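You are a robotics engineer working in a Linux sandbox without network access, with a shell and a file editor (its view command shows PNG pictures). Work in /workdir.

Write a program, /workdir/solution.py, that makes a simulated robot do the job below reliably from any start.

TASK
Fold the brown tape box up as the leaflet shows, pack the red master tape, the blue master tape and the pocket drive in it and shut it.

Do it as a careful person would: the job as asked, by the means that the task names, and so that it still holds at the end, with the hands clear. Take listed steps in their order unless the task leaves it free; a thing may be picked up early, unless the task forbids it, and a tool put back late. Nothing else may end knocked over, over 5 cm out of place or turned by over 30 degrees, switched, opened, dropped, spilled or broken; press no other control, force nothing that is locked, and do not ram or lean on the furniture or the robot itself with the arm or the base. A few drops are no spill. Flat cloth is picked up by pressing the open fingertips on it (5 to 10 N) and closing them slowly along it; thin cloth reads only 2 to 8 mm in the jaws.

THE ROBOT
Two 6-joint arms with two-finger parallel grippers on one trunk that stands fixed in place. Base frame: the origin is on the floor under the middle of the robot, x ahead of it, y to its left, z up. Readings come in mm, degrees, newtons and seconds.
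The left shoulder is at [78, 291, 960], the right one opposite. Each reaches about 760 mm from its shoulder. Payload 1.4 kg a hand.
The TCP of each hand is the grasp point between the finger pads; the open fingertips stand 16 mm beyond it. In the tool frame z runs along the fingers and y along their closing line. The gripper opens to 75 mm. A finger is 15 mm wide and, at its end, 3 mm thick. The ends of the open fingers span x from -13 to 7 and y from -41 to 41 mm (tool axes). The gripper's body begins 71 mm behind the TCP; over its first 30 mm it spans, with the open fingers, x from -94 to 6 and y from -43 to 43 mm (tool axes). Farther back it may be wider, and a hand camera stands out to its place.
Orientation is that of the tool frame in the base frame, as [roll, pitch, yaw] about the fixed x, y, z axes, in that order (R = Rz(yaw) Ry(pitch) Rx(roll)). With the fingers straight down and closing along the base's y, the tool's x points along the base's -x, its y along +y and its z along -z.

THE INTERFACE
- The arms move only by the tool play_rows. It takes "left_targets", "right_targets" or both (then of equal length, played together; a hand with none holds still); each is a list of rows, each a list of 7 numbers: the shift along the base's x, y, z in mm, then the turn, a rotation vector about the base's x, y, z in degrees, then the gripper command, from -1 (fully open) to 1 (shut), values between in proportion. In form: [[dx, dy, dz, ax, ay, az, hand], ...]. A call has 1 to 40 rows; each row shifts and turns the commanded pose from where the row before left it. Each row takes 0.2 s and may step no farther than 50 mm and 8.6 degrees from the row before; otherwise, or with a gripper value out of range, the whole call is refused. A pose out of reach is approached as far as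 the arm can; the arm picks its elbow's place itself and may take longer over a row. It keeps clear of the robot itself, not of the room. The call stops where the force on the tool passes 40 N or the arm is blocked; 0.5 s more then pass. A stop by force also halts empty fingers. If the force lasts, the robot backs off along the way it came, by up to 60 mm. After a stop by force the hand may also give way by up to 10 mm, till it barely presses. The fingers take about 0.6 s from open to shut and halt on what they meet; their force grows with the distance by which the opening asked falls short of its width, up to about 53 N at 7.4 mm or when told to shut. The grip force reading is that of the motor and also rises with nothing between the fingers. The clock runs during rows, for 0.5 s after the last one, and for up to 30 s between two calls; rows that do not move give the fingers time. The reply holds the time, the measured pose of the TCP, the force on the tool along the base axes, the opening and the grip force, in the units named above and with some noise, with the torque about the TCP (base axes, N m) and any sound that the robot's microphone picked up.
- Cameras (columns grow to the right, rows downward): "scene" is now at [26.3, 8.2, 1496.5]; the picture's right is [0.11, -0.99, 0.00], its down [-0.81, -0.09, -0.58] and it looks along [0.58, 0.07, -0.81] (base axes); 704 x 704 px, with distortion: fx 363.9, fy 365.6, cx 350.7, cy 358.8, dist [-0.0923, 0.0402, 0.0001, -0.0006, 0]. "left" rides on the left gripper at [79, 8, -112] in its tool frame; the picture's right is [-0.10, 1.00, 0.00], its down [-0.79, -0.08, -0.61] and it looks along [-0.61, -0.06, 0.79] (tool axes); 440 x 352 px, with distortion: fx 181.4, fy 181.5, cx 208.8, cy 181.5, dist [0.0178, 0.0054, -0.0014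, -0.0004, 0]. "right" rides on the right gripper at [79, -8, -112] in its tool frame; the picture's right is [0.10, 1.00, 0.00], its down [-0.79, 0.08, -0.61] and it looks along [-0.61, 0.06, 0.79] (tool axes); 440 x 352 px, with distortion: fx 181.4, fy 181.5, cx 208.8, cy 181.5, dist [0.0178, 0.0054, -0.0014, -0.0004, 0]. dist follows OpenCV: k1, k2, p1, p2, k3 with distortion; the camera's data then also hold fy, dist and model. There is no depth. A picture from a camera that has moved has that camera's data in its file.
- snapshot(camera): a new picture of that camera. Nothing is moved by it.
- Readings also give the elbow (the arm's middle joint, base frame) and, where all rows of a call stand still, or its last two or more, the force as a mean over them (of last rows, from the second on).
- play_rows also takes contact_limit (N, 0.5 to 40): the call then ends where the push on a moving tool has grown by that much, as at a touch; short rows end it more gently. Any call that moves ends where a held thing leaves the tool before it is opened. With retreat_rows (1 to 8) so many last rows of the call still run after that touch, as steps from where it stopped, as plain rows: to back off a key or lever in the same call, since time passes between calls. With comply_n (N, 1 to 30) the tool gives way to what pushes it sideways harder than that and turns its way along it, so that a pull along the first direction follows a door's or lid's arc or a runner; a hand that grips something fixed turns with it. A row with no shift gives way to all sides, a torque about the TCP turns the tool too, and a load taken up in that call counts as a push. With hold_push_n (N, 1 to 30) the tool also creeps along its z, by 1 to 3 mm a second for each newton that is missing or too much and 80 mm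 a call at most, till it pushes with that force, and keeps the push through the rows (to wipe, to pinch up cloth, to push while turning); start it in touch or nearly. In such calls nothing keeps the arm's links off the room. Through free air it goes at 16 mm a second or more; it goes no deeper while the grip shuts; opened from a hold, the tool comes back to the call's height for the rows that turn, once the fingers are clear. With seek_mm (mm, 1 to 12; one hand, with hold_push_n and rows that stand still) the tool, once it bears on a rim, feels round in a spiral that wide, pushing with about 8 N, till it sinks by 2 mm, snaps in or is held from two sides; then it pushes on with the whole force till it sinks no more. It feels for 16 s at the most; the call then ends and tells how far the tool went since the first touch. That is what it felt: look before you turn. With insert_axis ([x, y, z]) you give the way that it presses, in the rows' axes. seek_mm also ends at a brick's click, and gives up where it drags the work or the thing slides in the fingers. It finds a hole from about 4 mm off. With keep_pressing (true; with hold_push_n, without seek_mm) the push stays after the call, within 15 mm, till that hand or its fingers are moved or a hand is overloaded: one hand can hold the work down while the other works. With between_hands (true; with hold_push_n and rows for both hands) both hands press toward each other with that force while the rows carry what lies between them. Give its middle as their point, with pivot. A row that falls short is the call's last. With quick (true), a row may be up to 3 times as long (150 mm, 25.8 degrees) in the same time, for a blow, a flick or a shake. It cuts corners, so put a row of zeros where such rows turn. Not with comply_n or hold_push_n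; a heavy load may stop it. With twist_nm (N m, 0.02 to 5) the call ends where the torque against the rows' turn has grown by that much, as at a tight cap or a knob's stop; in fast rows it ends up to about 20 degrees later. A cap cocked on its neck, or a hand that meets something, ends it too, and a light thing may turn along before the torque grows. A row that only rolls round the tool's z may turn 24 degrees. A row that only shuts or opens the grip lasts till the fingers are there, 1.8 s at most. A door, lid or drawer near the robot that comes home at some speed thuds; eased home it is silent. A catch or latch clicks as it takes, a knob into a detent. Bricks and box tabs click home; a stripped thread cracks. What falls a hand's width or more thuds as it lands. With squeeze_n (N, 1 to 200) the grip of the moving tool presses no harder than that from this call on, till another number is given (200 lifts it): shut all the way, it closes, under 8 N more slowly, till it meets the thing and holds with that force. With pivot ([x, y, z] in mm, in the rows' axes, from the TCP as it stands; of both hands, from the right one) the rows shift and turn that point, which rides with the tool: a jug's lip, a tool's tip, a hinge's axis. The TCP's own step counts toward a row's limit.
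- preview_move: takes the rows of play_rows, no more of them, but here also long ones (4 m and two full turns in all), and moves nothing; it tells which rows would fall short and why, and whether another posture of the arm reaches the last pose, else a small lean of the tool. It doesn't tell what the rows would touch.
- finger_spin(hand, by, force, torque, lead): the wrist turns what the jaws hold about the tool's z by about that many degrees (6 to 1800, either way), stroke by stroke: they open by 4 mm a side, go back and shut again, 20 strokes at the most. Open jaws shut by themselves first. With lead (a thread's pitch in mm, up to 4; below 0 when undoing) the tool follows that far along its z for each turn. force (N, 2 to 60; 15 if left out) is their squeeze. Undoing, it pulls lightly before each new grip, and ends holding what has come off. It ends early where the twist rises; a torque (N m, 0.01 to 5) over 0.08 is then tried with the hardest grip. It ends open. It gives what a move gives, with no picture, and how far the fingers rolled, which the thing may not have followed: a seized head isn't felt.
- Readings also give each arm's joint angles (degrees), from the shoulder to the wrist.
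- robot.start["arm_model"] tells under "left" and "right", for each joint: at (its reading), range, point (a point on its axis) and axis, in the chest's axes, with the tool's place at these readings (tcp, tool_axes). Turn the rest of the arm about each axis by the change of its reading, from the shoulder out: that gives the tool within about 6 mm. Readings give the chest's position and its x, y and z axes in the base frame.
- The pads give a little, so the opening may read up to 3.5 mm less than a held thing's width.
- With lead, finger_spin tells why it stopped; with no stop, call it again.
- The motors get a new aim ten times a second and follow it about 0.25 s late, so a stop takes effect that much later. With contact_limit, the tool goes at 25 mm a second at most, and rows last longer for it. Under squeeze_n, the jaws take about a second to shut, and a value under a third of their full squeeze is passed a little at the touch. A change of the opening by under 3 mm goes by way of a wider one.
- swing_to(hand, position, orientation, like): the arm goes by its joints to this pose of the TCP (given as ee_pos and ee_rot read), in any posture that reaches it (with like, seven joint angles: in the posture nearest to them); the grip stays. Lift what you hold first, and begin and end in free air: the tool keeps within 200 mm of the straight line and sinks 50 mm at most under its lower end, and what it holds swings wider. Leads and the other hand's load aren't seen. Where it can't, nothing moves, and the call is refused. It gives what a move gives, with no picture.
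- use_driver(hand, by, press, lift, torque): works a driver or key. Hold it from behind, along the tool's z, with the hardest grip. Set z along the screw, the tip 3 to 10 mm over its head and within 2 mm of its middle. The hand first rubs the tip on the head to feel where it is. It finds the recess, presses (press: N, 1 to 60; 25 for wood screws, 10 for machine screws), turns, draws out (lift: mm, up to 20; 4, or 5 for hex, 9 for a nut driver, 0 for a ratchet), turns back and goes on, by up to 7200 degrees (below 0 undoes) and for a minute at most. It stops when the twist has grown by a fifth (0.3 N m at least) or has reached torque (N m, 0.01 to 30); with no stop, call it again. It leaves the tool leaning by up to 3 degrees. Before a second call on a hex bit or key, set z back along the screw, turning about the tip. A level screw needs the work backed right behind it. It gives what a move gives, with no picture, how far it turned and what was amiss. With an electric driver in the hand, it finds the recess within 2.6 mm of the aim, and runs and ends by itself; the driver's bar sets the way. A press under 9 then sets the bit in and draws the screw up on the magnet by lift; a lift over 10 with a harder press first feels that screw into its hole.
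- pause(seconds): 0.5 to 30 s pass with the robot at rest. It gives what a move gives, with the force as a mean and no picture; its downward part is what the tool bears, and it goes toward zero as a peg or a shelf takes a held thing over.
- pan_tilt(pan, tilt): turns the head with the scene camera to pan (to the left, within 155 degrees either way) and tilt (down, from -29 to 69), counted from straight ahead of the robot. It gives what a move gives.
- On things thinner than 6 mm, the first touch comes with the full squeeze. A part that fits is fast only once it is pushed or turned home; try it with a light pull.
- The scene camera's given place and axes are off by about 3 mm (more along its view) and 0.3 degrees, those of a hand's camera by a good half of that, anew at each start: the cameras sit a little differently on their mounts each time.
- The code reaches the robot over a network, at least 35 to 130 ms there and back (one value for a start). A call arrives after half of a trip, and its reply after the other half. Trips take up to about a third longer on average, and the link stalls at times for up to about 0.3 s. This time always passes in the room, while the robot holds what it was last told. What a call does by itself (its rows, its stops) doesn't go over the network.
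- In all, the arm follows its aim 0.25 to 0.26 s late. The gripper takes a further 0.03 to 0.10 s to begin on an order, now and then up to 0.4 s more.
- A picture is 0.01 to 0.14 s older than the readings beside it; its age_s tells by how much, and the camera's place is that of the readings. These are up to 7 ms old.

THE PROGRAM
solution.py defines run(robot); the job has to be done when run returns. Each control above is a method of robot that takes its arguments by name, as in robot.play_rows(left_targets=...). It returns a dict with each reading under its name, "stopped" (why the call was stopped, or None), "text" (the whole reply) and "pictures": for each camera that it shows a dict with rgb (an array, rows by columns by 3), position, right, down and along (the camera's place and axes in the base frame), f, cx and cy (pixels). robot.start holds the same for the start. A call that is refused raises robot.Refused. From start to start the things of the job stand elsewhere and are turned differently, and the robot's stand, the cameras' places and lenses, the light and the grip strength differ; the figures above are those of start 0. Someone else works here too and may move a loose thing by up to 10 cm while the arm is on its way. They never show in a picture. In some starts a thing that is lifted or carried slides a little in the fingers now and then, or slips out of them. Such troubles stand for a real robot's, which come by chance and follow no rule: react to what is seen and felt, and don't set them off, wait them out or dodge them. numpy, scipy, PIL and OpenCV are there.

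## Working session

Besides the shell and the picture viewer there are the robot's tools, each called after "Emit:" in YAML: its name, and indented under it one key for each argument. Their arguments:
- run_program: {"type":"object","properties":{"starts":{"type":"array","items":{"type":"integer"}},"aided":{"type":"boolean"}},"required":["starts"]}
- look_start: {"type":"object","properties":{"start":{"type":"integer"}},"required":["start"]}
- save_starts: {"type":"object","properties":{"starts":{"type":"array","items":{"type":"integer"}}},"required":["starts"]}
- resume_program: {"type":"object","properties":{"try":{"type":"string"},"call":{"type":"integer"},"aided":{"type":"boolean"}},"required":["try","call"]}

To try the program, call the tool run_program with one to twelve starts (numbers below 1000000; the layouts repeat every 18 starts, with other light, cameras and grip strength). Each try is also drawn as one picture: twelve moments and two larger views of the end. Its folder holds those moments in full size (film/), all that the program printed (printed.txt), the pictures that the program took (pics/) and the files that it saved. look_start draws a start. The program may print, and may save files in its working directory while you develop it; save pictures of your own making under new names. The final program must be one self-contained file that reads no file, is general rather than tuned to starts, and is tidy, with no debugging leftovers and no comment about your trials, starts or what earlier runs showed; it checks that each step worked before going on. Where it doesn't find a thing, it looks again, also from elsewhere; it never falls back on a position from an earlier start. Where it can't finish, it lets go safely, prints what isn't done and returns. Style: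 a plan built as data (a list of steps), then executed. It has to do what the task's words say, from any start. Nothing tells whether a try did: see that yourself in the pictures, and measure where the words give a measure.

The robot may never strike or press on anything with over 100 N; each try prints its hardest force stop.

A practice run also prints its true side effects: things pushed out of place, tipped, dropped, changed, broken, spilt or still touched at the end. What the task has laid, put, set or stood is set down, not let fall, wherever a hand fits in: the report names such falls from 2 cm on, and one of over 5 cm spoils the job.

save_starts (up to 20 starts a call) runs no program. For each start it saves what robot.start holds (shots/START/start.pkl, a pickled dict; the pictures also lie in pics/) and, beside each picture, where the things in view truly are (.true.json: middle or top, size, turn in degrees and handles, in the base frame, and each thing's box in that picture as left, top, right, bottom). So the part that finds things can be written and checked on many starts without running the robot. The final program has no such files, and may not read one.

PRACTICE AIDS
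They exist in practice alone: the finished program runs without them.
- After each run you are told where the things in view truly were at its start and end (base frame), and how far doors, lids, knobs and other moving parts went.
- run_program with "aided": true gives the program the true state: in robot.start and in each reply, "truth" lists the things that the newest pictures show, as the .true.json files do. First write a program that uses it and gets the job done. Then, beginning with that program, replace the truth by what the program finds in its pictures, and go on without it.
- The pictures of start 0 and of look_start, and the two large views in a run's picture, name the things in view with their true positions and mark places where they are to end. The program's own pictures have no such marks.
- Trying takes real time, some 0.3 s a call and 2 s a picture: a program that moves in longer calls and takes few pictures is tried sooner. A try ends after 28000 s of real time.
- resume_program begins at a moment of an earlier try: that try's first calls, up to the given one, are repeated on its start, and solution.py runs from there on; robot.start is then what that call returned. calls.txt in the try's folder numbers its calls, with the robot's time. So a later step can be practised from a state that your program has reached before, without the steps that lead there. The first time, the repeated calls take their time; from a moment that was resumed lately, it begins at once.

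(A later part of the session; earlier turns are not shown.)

```bash
cd /workdir; wc -l src/*.py; cat src/p1_core.py src/p2_rig.py
```

```text
  193 src/p1_core.py
  259 src/p2_rig.py
   92 src/p3_box.py
  434 src/p4_eyes.py
  170 src/p5_job.py
  345 src/p6_fold.py
  158 src/p7_items.py
  112 src/p8_lid.py
   51 src/p9_plan.py
   72 src/zz_dev.py
 1886 total
import copy
import re

import numpy as np
import cv2
from scipy.ndimage import map_coordinates
from scipy.spatial import ConvexHull
from scipy.spatial.transform import Rotation

X, Y, Z = np.eye(3)
HANDS = ("left", "right")


def vec(*values):
    return np.array(values, float)


def unit(v):
    v = np.asarray(v, float)
    return v / (np.linalg.norm(v) + 1e-12)


def turn(rotvec):
    """Rotation matrix of a rotation vector in degrees."""
    return cv2.Rodrigues(np.radians(np.asarray(rotvec, float)))[0]


def turn_of(matrix):
    """Rotation vector, in degrees, of a rotation matrix."""
    return Rotation.from_matrix(matrix).as_rotvec(degrees=True)


def rx(a):
    return turn(X * a)


def ry(a):
    return turn(Y * a)


def rz(a):
    return turn(Z * a)


def sind(a):
    return np.sin(np.radians(a))


def cosd(a):
    return np.cos(np.radians(a))


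def atan2d(y, x):
    return np.degrees(np.arctan2(y, x))


def wrap(a, period=360.0):
    return (a + period / 2) % period - period / 2


DOWN = np.diag([-1.0, 1.0, -1.0])


# ---------------------------------------------------------------- arm kinematics

SHOULDER_OUT, UPPER_ARM, FOREARM, ELBOW_BEND, WRIST = 20.0, 264.0, 252.2, 13.76, 74.0
TCP_FROM_WRIST = vec(44.0, 0, 166.3)
JOINT_LOW = vec(-100, -60, 24, -84.5, 6, -114.5)
JOINT_HIGH = vec(100, 112, 168, 84.5, 174, 114.5)


def side_of(hand):
    return 1.0 if hand == "left" else -1.0


def shoulder(hand):
    return vec(60, 300 * side_of(hand), 960)


def forward(hand, q):
    """TCP, tool axes, and a point and the axis of each joint."""
    s = side_of(hand)
    plane = rz(-s * q[0])
    p2 = shoulder(hand) + plane @ X * SHOULDER_OUT
    along = lambda a: plane @ vec(sind(a), 0, cosd(a))
    p3 = p2 + UPPER_ARM * along(q[1])
    p4 = p3 + FOREARM * along(q[1] + q[2] - ELBOW_BEND)
    pitch = q[1] + q[2] + q[3]
    p5 = p4 + WRIST * along(pitch)
    wrist = plane @ ry(pitch)
    R = wrist @ rx(s * (90 - q[4])) @ rz(-s * q[5])
    axes = [-s * Z, plane @ Y, plane @ Y, plane @ Y, -s * wrist @ X, -s * R @ Z]
    return p5 + R @ TCP_FROM_WRIST, R, np.array([shoulder(hand), p2, p3, p4, p5, p5]), np.array(axes)


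def inverse(hand, p, R):
    """Joint angles for a pose, and by how much (mm or degrees) the pose is beyond the limits."""
    s = side_of(hand)
    w = p - R @ TCP_FROM_WRIST - shoulder(hand)
    azimuth = atan2d(w[1], w[0])
    local = rz(-azimuth) @ R
    pitch = atan2d(local[0, 2], local[2, 2]) % 360
    lean = -np.degrees(np.arcsin(np.clip(local[1, 2], -1, 1)))
    roll = atan2d(local[1, 0], local[1, 1])
    r = np.hypot(w[0], w[1]) - SHOULDER_OUT - WRIST * sind(pitch)
    h = w[2] - WRIST * cosd(pitch)
    d = np.hypot(r, h)
    bend = np.degrees(np.arccos(np.clip((d * d - UPPER_ARM ** 2 - FOREARM ** 2) / (2 * UPPER_ARM * FOREARM), -1, 1)))
    q2 = atan2d(r, h) - atan2d(FOREARM * sind(bend), UPPER_ARM + FOREARM * cosd(bend))
    q3 = bend + ELBOW_BEND
    q = vec(-s * azimuth, q2, q3, wrap(pitch - q2 - q3), 90 - s * lean, -s * roll)
    excess = max(np.max(JOINT_LOW - q), np.max(q - JOINT_HIGH)) + max(0.0, d - UPPER_ARM - FOREARM)
    return q, excess


def nearest_joints(hand, p, R, point):
    """Joint angles that put a point of the tool at p; its orientation gives way at the limits."""
    q, excess = inverse(hand, p - R @ point, R)
    if excess <= 0:
        return q
    q = np.clip(q, JOINT_LOW, JOINT_HIGH)
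    for _ in range(25):
        tcp, now, at, axes = forward(hand, q)
        here = tcp + now @ point
        error = np.r_[p - here, 0.25 * turn_of(R @ now.T)]
        J = np.vstack([np.radians(np.cross(axes, here - at)).T, 0.25 * axes.T])
        free = np.ones(6, bool)
        for _ in range(3):
            step = np.linalg.solve((J * free).T @ (J * free) + 0.02 * np.eye(6), (J * free).T @ error)
            free &= ~(((q <= JOINT_LOW) & (step < 0)) | ((q >= JOINT_HIGH) & (step > 0)))
        step *= free * min(1.0, 10 / (np.abs(step).max() + 1e-9))
        q = np.clip(q + step, JOINT_LOW, JOINT_HIGH)
        if np.abs(step).max() < 0.02:
            break
    return q


def weight_torques(hand, q):
    """Torque of the arm's own weight, in N m, about its three pitch joints."""
    tcp, R, at, axes = forward(hand, q)
    centres = np.array([(at[1] + at[2]) / 2, (at[2] + at[3]) / 2, at[4], tcp + R @ vec(-40, 0, -100)])
    weights = 9.81e-3 * vec(1.2, 0.9, 0.7, 0.9)
    outward = np.cross(axes[1], Z)
    return vec(*[weights[j:] @ ((centres[j:] - at[j + 1]) @ outward) for j in range(3)])


def bent(hand, q, errors):
    """True joint angles for read ones; errors holds six offsets and three compliances."""
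    sag = np.zeros(6)
    sag[1:4] = errors[6:9] * weight_torques(hand, q)
    return q + errors[:6] + sag


def true_pose(hand, q, errors):
    tcp, R, _, _ = forward(hand, bent(hand, q, errors))
    return tcp + errors[9:12], R


def joints_for(hand, p, R, point, errors):
    """Read joint angles at which a point of the tool is truly at p."""
    q = np.clip(inverse(hand, p - R @ point, R)[0], JOINT_LOW, JOINT_HIGH)
    for _ in range(2):
        tcp, axes, _, _ = forward(hand, q)
        true_tcp, true_axes = true_pose(hand, q, errors)
        shift = true_tcp + true_axes @ point - tcp - axes @ point
        q = nearest_joints(hand, p - shift, axes @ true_axes.T @ R, point)
    return q


class Frame:
    """An origin and axes in the base frame."""

    def __init__(self, origin, axes):
        self.origin, self.axes = np.asarray(origin, float), axes

    def at(self, x, y, z=0.0):
        return self.origin + self.axes @ vec(x, y, z)

    def local(self, points):
        return (points - self.origin) @ self.axes

    def world(self, points):
        return points @ self.axes.T + self.origin

    def seen_from(self, other):
        return Frame(other.local(self.origin), other.axes.T @ self.axes)

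    def nudged(self, change):
        """Shifted and turned along its own axes."""
        return Frame(self.at(*change[:3]), self.axes @ turn(change[3:6]))

    def child(self, x, y, yaw):
        return Frame(self.at(x, y), self.axes @ rz(yaw))


# ---------------------------------------------------------------- moving the arms

TABLE = 750.0
OPEN = 75.0
TIP = vec(0, 0, 16)
COMPLIANCE = vec(0.72, 0.72, 0.72, 5.7, 5.7, 5.7)       # degrees per N m
STICTION = vec(0.22, 0.33, 0.33, 0.22, 0.28, 0.3)       # degrees that a joint trails its order
FARTHEST = 96.0                                         # mm that an order may lie beyond the hand
NEAREST = 239.0                                         # the least x to which a low hand is ordered
PARKED = {"left": vec(190, 440, 990), "right": vec(190, -440, 990)}


class Trouble(Exception):
    """A step did not go as planned."""


class Stopped(Trouble):
    """A move ended early; the hands have let go and backed off."""


def fingertip(side, opening):
    """The inner edge of one fingertip in the tool frame; side is the sign of its y."""
    return vec(0, side * opening / 2, 16)


class Goal:
    """Where a point of the tool is to be, the opening ordered, and the forces to exert.

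    The joints are soft, so a force is exerted by ordering them beyond the pose by what it bends them.
    loads lists pairs of a point of the tool and a force along the base axes.
    """

    def __init__(self, place, axes, opening, point=TIP, loads=(), pace=25.0, rows=1):
        self.place, self.axes, self.opening, self.point = np.asarray(place, float), axes, opening, point
        self.force = sum((np.asarray(f, float) for _, f in loads), np.zeros(3))
        self.torque = sum((np.cross(axes @ (at - point), f) for at, f in loads), np.zeros(3))
        self.pace, self.rows = pace, rows

    def but(self, **changes):
        other = copy.copy(self)
        other.__dict__.update(changes)
        return other

    def about(self, point):
        """The same goal, told for another point of the tool."""
        shift = self.axes @ (point - self.point)
        return self.but(place=self.place + shift, point=point, torque=self.torque - np.cross(shift, self.force))

    def eased(self, rows=3):
        return self.but(force=np.zeros(3), torque=np.zeros(3), rows=rows)

    def toward(self, other, share):
        mixed = {name: getattr(self, name) + share * (getattr(other, name) - getattr(self, name))
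                 for name in ("place", "opening", "point", "force", "torque")}
        return other.but(axes=turn(share * turn_of(other.axes @ self.axes.T)) @ self.axes, **mixed)


def bending(hand, q, goal):
    """By how much a goal's loads bend the joints at the angles q."""
    tcp, R, at, axes = forward(hand, q)
    bend = COMPLIANCE * (np.cross(axes, tcp + R @ goal.point - at) @ goal.force + axes @ goal.torque) / 1000
    return bend * min(1.0, FARTHEST / (np.linalg.norm(forward(hand, q + bend)[0] - tcp) + 1e-9))


class Rig:
    """Moves the hands to true poses, given the errors of the arms' readings."""

    def __init__(self, robot):
        self.robot = robot
        self.reading, self.carrying, self.clicks, self.adrift = robot.start, None, 0, set()
        self.errors = {hand: np.zeros(12) for hand in HANDS}
        self.ordered, self.wanted, self.drift, self.offset, self.goal = {}, {}, {}, {}, {}
        for hand in HANDS:
            self.restart(hand, min(OPEN, self.width(hand)))

    def restart(self, hand, opening):
        """Takes the measured pose for the ordered one."""
        self.ordered[hand] = self.wanted[hand] = self.joints(hand)
        self.drift[hand], self.offset[hand] = np.zeros((2, 6))
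        self.goal[hand] = Goal(self.where(hand), self.pose(hand)[1], opening)

    def joints(self, hand):
        return np.array(self.reading[hand + "_joint angles"])[[0, 1, 3, 4, 5, 6]]

    def width(self, hand):
        return self.reading[hand + "_grip_width"]

    def laden(self, hand):
        return bool(self.carrying) and hand == "right"

    def force(self, hand):
        return np.array(self.reading[hand + "_contact_force"])

    def pose(self, hand):
        return true_pose(hand, self.joints(hand), self.errors[hand])

    def where(self, hand, point=TIP):
        tcp, axes = self.pose(hand)
        return tcp + axes @ point

    def joints_at(self, hand, goal):
        return joints_for(hand, goal.place, goal.axes, goal.point, self.errors[hand])

    def reaches(self, hand, goal, elbow=0.0):
        """Whether the arm can take a goal's pose with room left in its joints, and more of it in the elbow."""
        q = self.joints_at(hand, goal)
        return bool(np.all(q > JOINT_LOW + 1) and np.all(q < JOINT_HIGH - 1) and q[2] > JOINT_LOW[2] + elbow)

    def exerts(self, hand, goal):
        """Whether the arm can also be ordered as far beyond a goal as its loads ask, clear of the robot's body."""
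        q = self.joints_at(hand, goal)
        order = q + bending(hand, q, goal)
        return (self.reaches(hand, goal, 10) and bool(np.all(order > JOINT_LOW - 2) and np.all(order < JOINT_HIGH + 2))
                and forward(hand, order)[0][0] > NEAREST)

    def order_for(self, hand, goal):
        """The joint angles to order for a goal, allowing for its loads and for friction."""
        q = self.joints_at(hand, goal)
        self.drift[hand] = np.clip(self.drift[hand] + (q - self.wanted[hand]) / 0.6, -1, 1)
        self.wanted[hand] = q
        order = q + bending(hand, q, goal) + STICTION * self.drift[hand] + self.offset[hand]
        return np.clip(order, JOINT_LOW - 0.3, JOINT_HIGH + 0.3)

    def line(self, hand, goals):
        """Goals, one a row, along straight lines through the given ones."""
        steps, last = [], self.goal[hand]
        for goal in goals:
            if np.abs(goal.point - last.point)[[0, 2]].max() > 0.1:
                last = last.about(goal.point)
            turned = np.linalg.norm(turn_of(goal.axes @ last.axes.T))
            moved = np.linalg.norm(goal.place - last.place)
            count = int(np.ceil(max(goal.rows, moved / goal.pace, turned / min(7.0, goal.pace / 2.5)) - 1e-6))
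            steps += [last.toward(goal, i / count) for i in range(1, count + 1)]
            last = goal
        return steps

    def swing(self, hand, goal, height):
        """Goals that rise to a height over the table, turn the wrist the way that it can, and sink to a goal."""
        start = self.goal[hand].eased(1).about(goal.point)
        ends = [g.but(place=vec(*g.place[:2], max(g.place[2], TABLE + height)), pace=40.0) for g in (start, goal)]
        first, last = (self.joints_at(hand, g) for g in ends)
        count = int(np.ceil(max(1, np.linalg.norm(ends[1].place - ends[0].place) / 40, np.abs(last - first)[3:].max() / 7)))
        across = [ends[0].toward(ends[1], i / count).but(
            axes=true_pose(hand, first + (last - first) * i / count, self.errors[hand])[1], pace=45.0, rows=1)
            for i in range(1, count + 1)]
        return ends[:1] * int(ends[0].place[2] > start.place[2] + 1) + across + [goal]

    def orders_for(self, steps):
        """For each row that takes the hands through their steps together: its step, and each hand's joint angles and opening."""
        rows = []
        for i in range(max(map(len, steps.values()))):
            before, parts = dict(self.ordered), 1
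            for hand in steps:
                self.goal[hand] = steps[hand][min(i, len(steps[hand]) - 1)]
                self.ordered[hand] = self.order_for(hand, self.goal[hand])
                (a, A), (b, B) = (forward(hand, q[hand])[:2] for q in (before, self.ordered))
                parts = max(parts, int(np.ceil(max(np.linalg.norm(b - a) / 48, np.linalg.norm(turn_of(B @ A.T)) / 8.3))))
            rows += [(i, {hand: (before[hand] + (self.ordered[hand] - before[hand]) * part / parts, self.goal[hand].opening)
                          for hand in steps}) for part in range(1, parts + 1)]
        return rows

    def play(self, steps, squeeze):
        """Plays steps; after an early end it gives the reason and the steps that are left."""
        poses = {hand: forward(hand, self.ordered[hand])[:2] for hand in steps}
        rows = self.orders_for(steps)
        for first in range(0, len(rows), 40):
            chunk, options = rows[first:first + 40], {} if squeeze is None else {"squeeze_n": squeeze}
            for _, orders in chunk:
                for hand, (q, opening) in orders.items():
                    (a, A), (b, B) = poses[hand], forward(hand, q)[:2]
                    grip, poses[hand] = np.clip(1 - 2 * opening / OPEN, -1, 1), (b, B)
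                    options.setdefault(hand + "_targets", []).append(np.r_[b - a, turn_of(B @ A.T), grip].tolist())
            self.reading = self.robot.play_rows(**options)
            self.clicks += str(self.reading.get("heard")).count("click")
            why = self.reading["stopped"] or next((text for key, text in self.reading.items() if "reach" in key and text), None)
            if why:
                self.adrift.update(HANDS)
                number = re.search(r"row (\d+)", str(why))
                step, orders = chunk[min(int(number[1]), len(chunk)) - 1 if number else 0]
                self.ordered.update({hand: self.joints(hand) for hand in HANDS} if self.reading["stopped"] else
                                    {hand: q for hand, (q, _) in orders.items()})
                return str(why), {hand: steps.get(hand, [])[step:] or [self.goal[hand]] for hand in HANDS}
        return None, None

    def move(self, squeeze=None, **ways):
        """Takes the hands through their lists of goals, together.

        Card that leaves the jaws is no reason to stop, and a hand that presses on something is meant to be blocked.
        """
        steps = {hand: self.line(hand, goals) for hand, goals in ways.items()}
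        for _ in range(4):
            why, steps = self.play(steps, squeeze)
            if not why:
                return
            pressing = any(np.linalg.norm(left[0].force) > 8 for left in steps.values())
            say('  (%s)' % why[30:60].strip())  # DEV
            if "blocked" in why and pressing:
                if max(map(len, steps.values())) == 1:
                    return
            elif self.carrying or "left the tool" not in why:
                break
        self.back_off()
        raise Stopped("a move was stopped: " + why)

    def back_off(self):
        """Lets go of the box, about the lower fingertip, draws the hands back and orders their poses anew."""
        for hand in HANDS:
            if self.where(hand)[2] < TABLE + 62:
                axes, width, wide = self.pose(hand)[1], self.width(hand), self.width(hand) > 11
                lower, opening = -np.sign(axes[2, 1]), OPEN if wide else 26
                here = Goal(self.where(hand, fingertip(lower, width)), axes, 0 if self.laden(hand) else width, fingertip(lower, width))
                loose = here if self.laden(hand) else here.but(opening=opening, point=fingertip(lower, opening))
                back = loose.but(place=here.place + 66 * (Z if wide else unit(Z - 2 * axes[:, 2])), pace=14.0)
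                self.goal[hand] = here
                self.play({hand: self.line(hand, [loose.but(rows=5), back, back.but(rows=2)])}, 200)
        for hand in HANDS:
            tcp, axes, _, _ = forward(hand, np.clip(self.joints(hand), JOINT_LOW + 3, JOINT_HIGH - 3))
            self.anchor(hand, inverse(hand, vec(max(tcp[0], NEAREST + 6), tcp[1], tcp[2] + 8), axes)[0])
            ordered = self.ordered[hand]
            self.restart(hand, self.goal[hand].opening)
            self.ordered[hand] = ordered
        if self.width("right") < 30:
            self.carrying = None

    def anchor(self, hand, q):
        """Orders joint angles outright: rows only shift the order, and an early end leaves that uncertain."""
        tcp, axes, _, _ = forward(hand, q)
        try:
            self.reading = self.robot.swing_to(hand=hand, position=tcp.tolist(), like=np.insert(q, 2, 0).tolist(),
                                               orientation=Rotation.from_matrix(axes).as_euler("xyz", degrees=True).tolist())
        except self.robot.Refused:
            say('  anchor refused', hand)  # DEV
            return
        self.ordered[hand] = q
        self.adrift.discard(hand)

    def go(self, hand, *goals, squeeze=None):
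        self.move(squeeze, **{hand: goals})

    def aim(self, hand, *goals, squeeze=None):
        """Goes through goals in free air, then adds to the coming orders what the joints trail by."""
        self.go(hand, *goals, squeeze=squeeze)
        say('  aim', hand[0], (self.goal[hand].place - self.where(hand, self.goal[hand].point)).round()) if AIMS else 0  # DEV
        self.offset[hand] = np.clip(self.offset[hand] + self.wanted[hand] - self.joints(hand), -1.2, 1.2)

    def travel(self, height=90.0, **goals):
        self.offset.update({hand: np.zeros(6) for hand in goals})
        self.move(200, **{hand: self.swing(hand, goal, height) for hand, goal in goals.items()})
        for hand in goals:
            if hand in self.adrift and not self.laden(hand):
                self.anchor(hand, np.clip(self.ordered[hand], JOINT_LOW + 1, JOINT_HIGH - 1))

    def wait(self, seconds):
        self.reading = self.robot.pause(seconds=seconds)

    def park(self, *hands):
        self.travel(130.0, **{hand: Goal(PARKED[hand], DOWN, 0 if self.laden(hand) else OPEN) for hand in hands})
```

```bash
cd /workdir; cat src/p6_fold.py
```

```text
# ---------------------------------------------------------------- folding panels up

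PUSH, SEAT, STEEP = 20.0, 13.0, 52.0
# For each panel: a place on its crease, its width, the hand's spin, and the hand's greatest leans in lifting it and in pressing it over.
PINCHES = {"far side": ((91.5, 10, 0), 51.5, -90, (53, 48)), "near side": ((-91.5, -10, 180), 51.5, -90, (53, 48)),
           "far wing": ((86.5, 255, 0), 43.5, -90, (53, 35)), "near wing": ((-86.5, 255, 180), 43.5, -90, (43, 35)),
           "flap": ((-20, 331, 90), 40.0, 0, (53, 35))}


def rest_angle(bend):
    """The angle to which a crease springs back."""
    return 0.63 * (bend - 14)


class Pinch:
    """Folds a panel with one hand: one fingertip presses the card inside the crease, the other takes the panel's edge."""

    def __init__(self, job, crease):
        self.job, self.rig, self.hand, self.crease, self.bias = job, job.rig, "left", crease, 0.0
        self.spot, self.span, self.spin, self.leans = PINCHES[crease]

    def goal(self, inset, tilt, width, order, push=0.0, inward=0.0, outer=0.0, height=0.0, box=None, **timing):
        """The inner fingertip stands inset from the crease; the hand leans inward by tilt."""
        box = box or self.job.box
        frame, upright = box.child(*self.spot), box.axes @ rz(self.spin) @ DOWN
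        out, along = frame.axes[:, 0], frame.axes[:, 1]
        tips = [fingertip(side * np.sign(upright[:, 1] @ out), width) for side in (-1, 1)]
        return Goal(frame.at(-inset, 0, height), turn(-tilt * along) @ upright, order, tips[0],
                    [(tips[0], -push * Z - inward * out), (tips[1], -outer * Z)], **timing)

    def lookout(self, angle):
        """From where the hand's camera tells best how steep the panel stands."""
        return self.goal(15 if angle < STEEP else 60, 0, OPEN, OPEN, height=72)

    def lean(self, box, steep=False):
        """How far the hand can lean in a stroke on a low or a steep panel with the box at a place; 0 if it cannot work there."""
        can = lambda inset, tilt, width, push: self.rig.exerts(self.hand, self.goal(inset, tilt, width, width, push, box=box))
        if not all(can(inset, -3, OPEN, push) for inset in (19, 50) for push in (0, PUSH)):
            return 0.0
        return next((tilt for tilt in np.arange(self.leans[steep], 26, -2.0)
                     if (steep or can(21, tilt, 50, 12)) and can(50, tilt if steep else min(tilt, 35), 30, PUSH + 2)), 0.0)

    def station(self):
        """The pose of the box for this panel, far enough from the robot's body to leave some room for slipping."""
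        poses = [self.job.station(self.crease) + shift * X for shift in range(0, 61, 4)]
        return next((pose for pose in poses if self.lean(on_table(pose - 14 * X))), poses[0])

    def well_placed(self, station):
        box = self.job.box
        on_desk = box.child(*self.spot).origin[0] > self.job.desk_edge + 4
        return on_desk and self.lean(box) >= max(27, self.lean(on_table(station)) - 6)

    def width_for(self, inset, bend, tilt):
        """The opening at which the outer finger holds the panel at an angle, by its edge or, farther on, by its face."""
        if bend <= 90 + tilt:
            return self.span * cosd(bend - tilt) + inset * cosd(tilt) + 1.5 * sind(bend - 2 * tilt)
        return (inset * sind(bend) + 1.5 * cosd(bend) + 1.5) / sind(bend - tilt)

    def stroke(self, angle, final):
        """Bends a panel on from the angle at which it stands; gives the angles at which it may stand afterwards."""
        inset = min(22 + angle / 2, self.span + 2, OPEN - 6 - self.span * cosd(angle) - 6 * np.clip((angle - 15) / 30, 0, 1))
        steep = bool(angle >= STEEP)
        tilt = self.lean(self.job.box, steep)
        self.seat(inset, 4.0 * (angle < 8))
        outcomes = (self.press_over if steep else self.lift)(angle, inset, tilt, final)
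        self.leave(inset, tilt)
        return outcomes

    def seat(self, inset, outer):
        """Stands the inner fingertip on the card; where it lands amiss, it is raised and aimed anew."""
        rig, hand, crease = self.rig, self.hand, self.job.box.child(*self.spot)
        at = lambda height, push=0.0, **more: self.goal(inset + self.bias, -3, OPEN, OPEN, push, height=height, **more)
        rig.aim(hand, at(72), at(28, pace=16.0), at(14, pace=7.0), squeeze=200)
        for tries_left in (2, 1, 0):
            rig.go(hand, at(0, pace=5.0), at(0, SEAT, outer=outer, rows=3))
            miss = crease.local(rig.where(hand, at(0).point))[0] + inset
            self.seated = (round(miss), round(self.bias), 2 - tries_left)  # DEV
            if abs(miss) < 3.5 or not tries_left:
                return
            rig.go(hand, at(0, rows=2), at(16, pace=8.0))
            self.bias = np.clip(self.bias + 0.8 * miss, -9, 9)
            rig.go(hand, at(14, rows=2))

    def lift(self, angle, inset, tilt, final):
        """Squeezes a low panel's edge lightly and raises it by leaning the hand; the jaws follow it as it comes up."""
        rig, hand, way = self.rig, self.hand, []
        order = max(6.0, self.width_for(inset, min(final, 148), tilt))
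        shut = self.goal(inset, -3, inset + self.span * cosd(angle), order, SEAT, 1, 3.0 * (angle < 8))
        rig.goal[hand] = rig.goal[hand].but(opening=order)
        rig.go(hand, shut.but(rows=3), shut.but(rows=1), squeeze=11)
        w0 = rig.width(hand)  # DEV
        for lean in np.linspace(-3, tilt, 2 + int(tilt / 8)):
            bend = lean + np.degrees(np.arcsin(min(0.96, sind(angle) + inset / self.span * sind(lean))))
            way.append(self.goal(inset, lean, self.width_for(inset, bend, lean), order, np.interp(lean, (10, 40), (18, 12)), 1, pace=6.8))
        rig.go(hand, way[0].but(rows=2), *way[1:], way[-1].but(rows=3), squeeze=12 if angle < 10 else 10)
        held = rig.width(hand) > order + 6
        if held or angle > 20:
            rig.go(hand, way[-1].but(rows=10))
        rig.goal[hand] = self.goal(inset, tilt, rig.width(hand), rig.width(hand), 10)
        say('  lift from %.0f tilt %.0f: w %.0f>%.0f' % (angle, tilt, w0, rig.width(hand)), self.seated, REC.angles())  # DEV
        if rig.width(hand) > order + 6:
            bend = tilt + max(10, np.degrees(np.arccos(min(1, (rig.width(hand) + 4) / self.span))))
            return 0.6 * (bend - 13) + vec(0, -8, 8)
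        return vec(angle + 4, angle + 14, 72) if angle > 15 else vec(angle + 4, angle + 14)

    def press_over(self, angle, inset, tilt, final):
        """Pushes a steep panel over to final degrees with the outer finger."""
        rig, hand, way = self.rig, self.hand, []
        for bend in np.r_[np.linspace(angle + 10, 75 + tilt, 5), np.linspace(min(final, 90 + tilt), final, 4)]:
            lean = np.clip(bend - 65, 0, tilt)
            width = min(OPEN, self.width_for(inset, bend, lean))
            way.append(self.goal(inset, lean, width, width - 1, PUSH - 1, 4.5, pace=7.0))
        rig.go(hand, *way, squeeze=16)
        rig.go(hand, way[-1].but(rows=20))
        say('  over from %.0f tilt %.0f w %.0f/%.0f' % (angle, tilt, rig.width(hand), way[-1].opening), self.seated, rig.force(hand).round(), REC.angles())  # DEV
        rest = max(angle, rest_angle(final - 5))
        return np.linspace(rest, angle, 1 + int(np.ceil((rest - angle) / 10)))

    def leave(self, inset, tilt):
        """Opens the jaws as the hand comes upright, so that the panel springs back freely."""
        self.rig.go(self.hand, self.goal(inset, tilt / 2, OPEN, OPEN, 6.0, rows=6, pace=11.0),
                    self.goal(inset, 0, OPEN, OPEN, rows=2, pace=14.0), self.goal(inset, -3, OPEN, OPEN, height=9),
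                    self.goal(inset, -3, OPEN, OPEN, height=72), squeeze=200)


def fold_panel(job, crease, target, final):
    """Bends a panel over, stroke by stroke and in the end to final degrees, until it stays at an angle when let go."""
    pinch, eyes = Pinch(job, crease), job.eyes
    station, full_strokes = pinch.station(), 0
    for _ in range(24):
        bring_box(job, station, lambda: pinch.well_placed(station))
        if crease not in job.guesses[0]:
            job.guesses = [{crease: max(0.0, eyes.angle(crease))}]
        lookout = job.guesses[0][crease]
        job.approach(pinch.hand, lambda: pinch.lookout(lookout), cameras=("scene", pinch.hand))
        angle = max(0.0, eyes.angle(crease))
        if angle >= target - 3 * max(0, full_strokes - 1):
            return
        if pinch.lean(job.box):
            try:
                outcomes = pinch.stroke(angle, final + 3 * min(2, full_strokes))
                full_strokes += angle >= STEEP
            except Stopped as error:
                say('  stopped', str(error)[20:70], REC.angles())  # DEV
                outcomes = np.arange(angle, 92, 10.0)
            job.expect(*[{crease: outcome} for outcome in outcomes])
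    raise Trouble("the %s does not stay up" % crease)


# For each ear: the signs of its x and y, how far it is turned, and the least angle at which it has to stay.
EARS = {"far back ear": (1, 1, 173, 85), "near back ear": (-1, 1, 165, 85), "far front ear": (1, -1, 152, 76), "near front ear": (-1, -1, 152, 76)}


def fold_ears(job):
    """Turns the ears in, one hand holding the blank down, and once more those that spring back too far."""
    for more, leeway in ((0, 0), (6, 0), (6, 8), (0, 8)):
        names = [name for name, (*_, least) in EARS.items() if job.eyes.angle(name) < least - leeway]
        say('  ears', {SHORT[name]: round(job.eyes.angle(name)) for name in EARS}, REC.angles())  # DEV
        if not names:
            return
        bring_box(job, job.station("walls"))
        hold_down(job, "right", -190, 17, 42)
        for name in names:
            side, end, target, _ = EARS[name]
            fold_ear(job, name, side, end, target + more)
        lift_off(job.rig, "right", 50)
        job.overview()
    raise Trouble("the ears do not stay in")


def fold_ear(job, crease, side, end, target):
    """Grips an ear and turns it round its crease; side and end are the signs of its x and y."""
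    rig, hand = job.rig, "left"
    sense, arm = side * end, 46.0 if side > 0 or end > 0 else 34.0

    def goal(angle, opening, height=28.0):
        place = vec(side * 92, end * 93.5, height) + rz(sense * angle) @ Y * end * arm
        return Goal(job.box.at(*place), job.box.axes @ rz(sense * (angle - 90)) @ DOWN, opening, pace=16.0)
    start, rest = job.eyes.angle(crease) - 4, min(91, rest_angle(target))
    first = next((angle for angle in np.arange(start, 95, 3.0) if rig.reaches(hand, goal(angle, 0))), None)
    if first is None:
        raise Trouble("the %s is out of reach" % crease)
    wide = min(OPEN, 36 + first - start)
    job.approach(hand, lambda: goal(first, wide, 72))
    job.expect(*[{crease: angle} for angle in np.arange(rest, start, -12.0)])
    rig.go(hand, goal(first, wide, 72), goal(first, wide))
    rig.go(hand, goal(first, 0).but(rows=3), *[goal(angle, 0) for angle in np.linspace(first, target, 15)], goal(target, 0).but(rows=14))
    say('  ear %.0f' % first, rig.width(hand), REC.angles())  # DEV
    rig.go(hand, *[goal(angle, 0) for angle in np.linspace(target, rest + 4, 5)[1:]], goal(rest, 26).but(rows=2), goal(rest, 26, 72).but(pace=25.0))
    job.guesses = [{}]
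    job.eyes.folded(crease, rest, 5.0)


# ---------------------------------------------------------------- the front wall

FLEX = 0.3      # mm that a fingertip gives way for each newton, unseen by the readings


def follow(job, hand, goals, gain=0.15, most=8.0, sideways=1.0, near=7.0):
    """Goes through goals one call at a time and adds force where the hand lags behind."""
    rig, extra = job.rig, np.zeros(3)
    for goal in goals:
        for _ in range(3):
            rig.go(hand, goal.but(force=goal.force + extra))
            lag = (goal.place + FLEX * (goal.force + extra) - rig.where(hand, goal.point)) * vec(sideways, sideways, 1)
            tell(job, hand, 'f%s' % (job.box.axes.T @ extra)[1:].round())  # DEV
            extra = np.clip(extra + gain * lag, -most, most)
            if np.linalg.norm(lag) < near:
                break


FRONT_LOCKED = {"front wall": 90, "wall top": 90, "inner wall": 90, "near front ear": 90, "far front ear": 90}
FRONT_SPRUNG = [{"front wall": 51, "wall top": top, "inner wall": inner} for top, inner in ((45, 50), (34, 72), (40, 10), (5, 5))]


def fold_front(job):
    """Stands the front wall up and rolls the inner wall down over the ears until its tabs lock."""
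    rig, eyes = job.rig, job.eyes
    if eyes.angle("front wall") < 75:
        bring_box(job, job.station("walls"))
        wall, bent, clicks = eyes.angle("front wall"), eyes.angle("wall top") + eyes.angle("inner wall"), rig.clicks
        if wall < 15:
            raise_front(job)
        hold_square(job)
        if bent > 65:
            catch_front(job, wall)
        else:
            stand_front(job, wall, max(0.0, bent) * (wall >= 15))
        lock_front(job)
        rig.go("left", rig.goal["left"].but(opening=OPEN, rows=2), squeeze=200)
        lift_off(rig, "left", 70)
        job.overview()
        if eyes.angle("front wall") < 75:
            raise Trouble("the inner wall did not lock")
        if rig.clicks >= clicks + 2:
            return
    press_front(job)


def hold_square(job):
    """One left fingertip holds the base down while the other finger holds the near side upright, as a stop for the front wall."""
    def goal(height, width, push=0.0, **timing):
        axes = job.box.axes @ rx(-18) @ rz(-90) @ DOWN
        inner = fingertip(np.sign(axes[:, 1] @ job.box.axes[:, 0]), width)
        return Goal(job.box.at(-35, 45, height), axes, width, inner, [(inner, -push * Z)], **timing)
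    job.approach("left", lambda: goal(72, OPEN))
    job.rig.go("left", goal(72, OPEN), goal(12, OPEN, pace=16.0), goal(1, OPEN, pace=6.0), goal(1, OPEN, 22, rows=4))
    job.rig.go("left", goal(1, 58, 22, rows=4).but(opening=46), goal(1, 58, 22, rows=3).but(opening=46), squeeze=8)
    tell(job, 'left', 'square')  # DEV


def raise_front(job):
    """The left hand lifts the box by an ear so that the right one gets under the inner wall."""
    rig = job.rig
    grip = lambda height, opening, roll=0: Goal(job.box.at(-64, -95.5, height), job.box.axes @ ry(roll) @ DOWN, opening)
    under = lambda y, z: Goal(job.box.at(-10, y, z), job.box.axes @ rx(52) @ DOWN, 0, pace=16.0)
    job.approach("right", lambda: under(-222, 60))
    job.approach("left", lambda: grip(72, 36))
    rig.move(left=[grip(28, 36), grip(28, 0).but(rows=3), grip(58, 0, 9).but(pace=10.0)], right=[under(-222, 9)])
    tell(job, 'left', 'lifted')  # DEV
    rig.go("right", under(-188, 12).but(pace=9.0))
    tell(job, 'right', 'under')  # DEV
    rig.go("left", grip(44, 0, 5).but(pace=8.0), grip(44, 30, 5).but(rows=2), grip(84, 30))
    job.eyes.folded("front wall", 4, 5.0)
    job.eyes.moved()


def pushing_front(job, wall, direction, lean, width, force, lever=40.0, slant=0.0):
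    """The inner fingertip on the inner wall, which points along direction, with the front wall at the angle wall."""
    along = lambda angle: vec(0, -cosd(angle), sind(angle))
    point = fingertip(1, width + 3)
    place = vec(-10, -97, 1.5) + 51 * along(wall) + 2.5 * along(wall + min(90, 1.5 * (direction - wall))) + lever * along(direction)
    return Goal(job.box.at(*(place - 3 * along(direction + 90))), job.box.axes @ rx(lean) @ DOWN, width, point,
                [(point, force * job.box.axes @ along(direction + 90 + slant))], pace=12.0)


def stand_front(job, wall, bent):
    """Raises the front wall by the inner wall, which is bent from it by an angle, and presses that over the ears.

    The fingertip pushes close to the wall's top, or else the inner crease gives way first and the tabs end too high.
    """
    stages = [pushing_front(job, angle, angle + bent, lean, width, 3, lever) for angle, lean, width, lever in
              ((8, 52, 0, 32), (20, 52, 0, 30), (32, 48, 0, 28), (44, 42, 0, 26), (56, 35, 10, 24), (68, 35, 30, 22), (80, 35, 50, 20))
              if angle > wall - 14]
    if wall >= 15:
        outside = stages[0].eased().but(place=stages[0].place - 55 * job.box.axes[:, 1], pace=20.0)
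        job.approach("right", lambda: outside.but(place=outside.place + 40 * Z), height=100.0)
        job.rig.go("right", outside)
    job.expect(FRONT_LOCKED, *FRONT_SPRUNG)
    upright = pushing_front(job, 90, 90 + bent, 35, 62, 4.5, 18, 50)
    job.rig.go("right", *stages)
    follow(job, "right", [upright], 0.25, sideways=0.0, near=4.0)
    follow(job, "right", [pushing_front(job, 90, direction, *stage) for direction, *stage in
                          ((112, 30, 62, 10, 20, 10), (134, 24, 60, 10, 20, 15), (155, 18, 56, 10, 22, 15), (172, 12, 54, 9, 27, 0),
                           (188, 9, 52, 8, 33, -15)) if direction > 90 + bent], sideways=0.5)


def catch_front(job, wall):
    """Pushes a front wall that has sprung back upright again with the outer finger, the other one over the inner wall."""
    def pushing(angle, force, lift=0.0):
        outer, normal = fingertip(-1, 58), vec(0, sind(angle), cosd(angle))
        place = vec(-10, -97 - 39 * cosd(angle) - lift, 1.5 + 39 * sind(angle) + lift) - 2 * normal
        return Goal(job.box.at(*place), job.box.axes @ rx(np.interp(angle, (50, 90), (48, 22))) @ DOWN, 58, outer,
                    [(outer, force * job.box.axes @ normal)], pace=12.0)
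    job.approach("right", lambda: pushing(wall, 0, 40), height=100.0)
    job.expect(FRONT_LOCKED, *FRONT_SPRUNG)
    job.rig.go("right", pushing(wall, 0, 40), pushing(wall - 8, 0))
    follow(job, "right", [pushing(angle, 6) for angle in np.linspace(wall, 90, 4)[1:]], sideways=0.5)


def lock_front(job):
    """Presses the inner wall down, then shuts the jaws on both walls and rocks them until the tabs drop into their slots."""
    rig, box = job.rig, job.box

    def closing(width, height, push, lean):
        outer, inner = fingertip(-1, width), fingertip(1, width)
        return Goal(box.at(-10, -99, height), box.axes @ rx(lean) @ DOWN, width, outer, [(inner, -push * Z), (outer, 2 * box.axes @ Y)], pace=8.0)
    follow(job, "right", [closing(*stage) for stage in ((44, 38, 8, 8), (35, 24, 8, 5), (28, 14, 5, 2), (20, 10, 3, 0))], sideways=0.0)
    shut, clicks = closing(9, 10, 0, 0).but(opening=0), rig.clicks
    for _ in range(4):
        rig.go("right", shut.but(rows=3), shut.but(rows=5), squeeze=200)
        tell(job, 'right', 'shut')  # DEV
        if rig.clicks > clicks or rig.width("right") > 25:
            break
        for lean in (-6, -12, 6):
            rig.go("right", closing(9, 10, 0, lean).but(opening=0, force=-8 * Z, rows=4), squeeze=24)
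    rig.go("right", shut.but(rows=3), squeeze=10)
    loose = shut.eased().about(TIP).but(opening=26)
    rig.go("right", loose, loose.but(place=loose.place + 70 * Z, pace=25.0, rows=1), squeeze=200)
    tell(job, 'right', 'off')  # DEV


def press_front(job):
    """Presses the inner wall home with the flank of the shut fingers."""
    goal = lambda height: Goal(job.box.at(-10, -81, height), job.box.axes @ rx(48) @ DOWN, 0)
    job.approach("right", lambda: goal(80))
    job.rig.go("right", goal(80), goal(58).but(pace=10.0), goal(48).but(pace=5.0), goal(48).but(force=job.box.axes @ vec(0, -4, -24), rows=5))
    tell(job, 'right', 'top')  # DEV
    lift_off(job.rig, "right", 35)
    job.expect(FRONT_LOCKED, *FRONT_SPRUNG)
    job.overview()
    if job.eyes.angle("front wall") < 75:
        raise Trouble("the inner wall did not lock")
```

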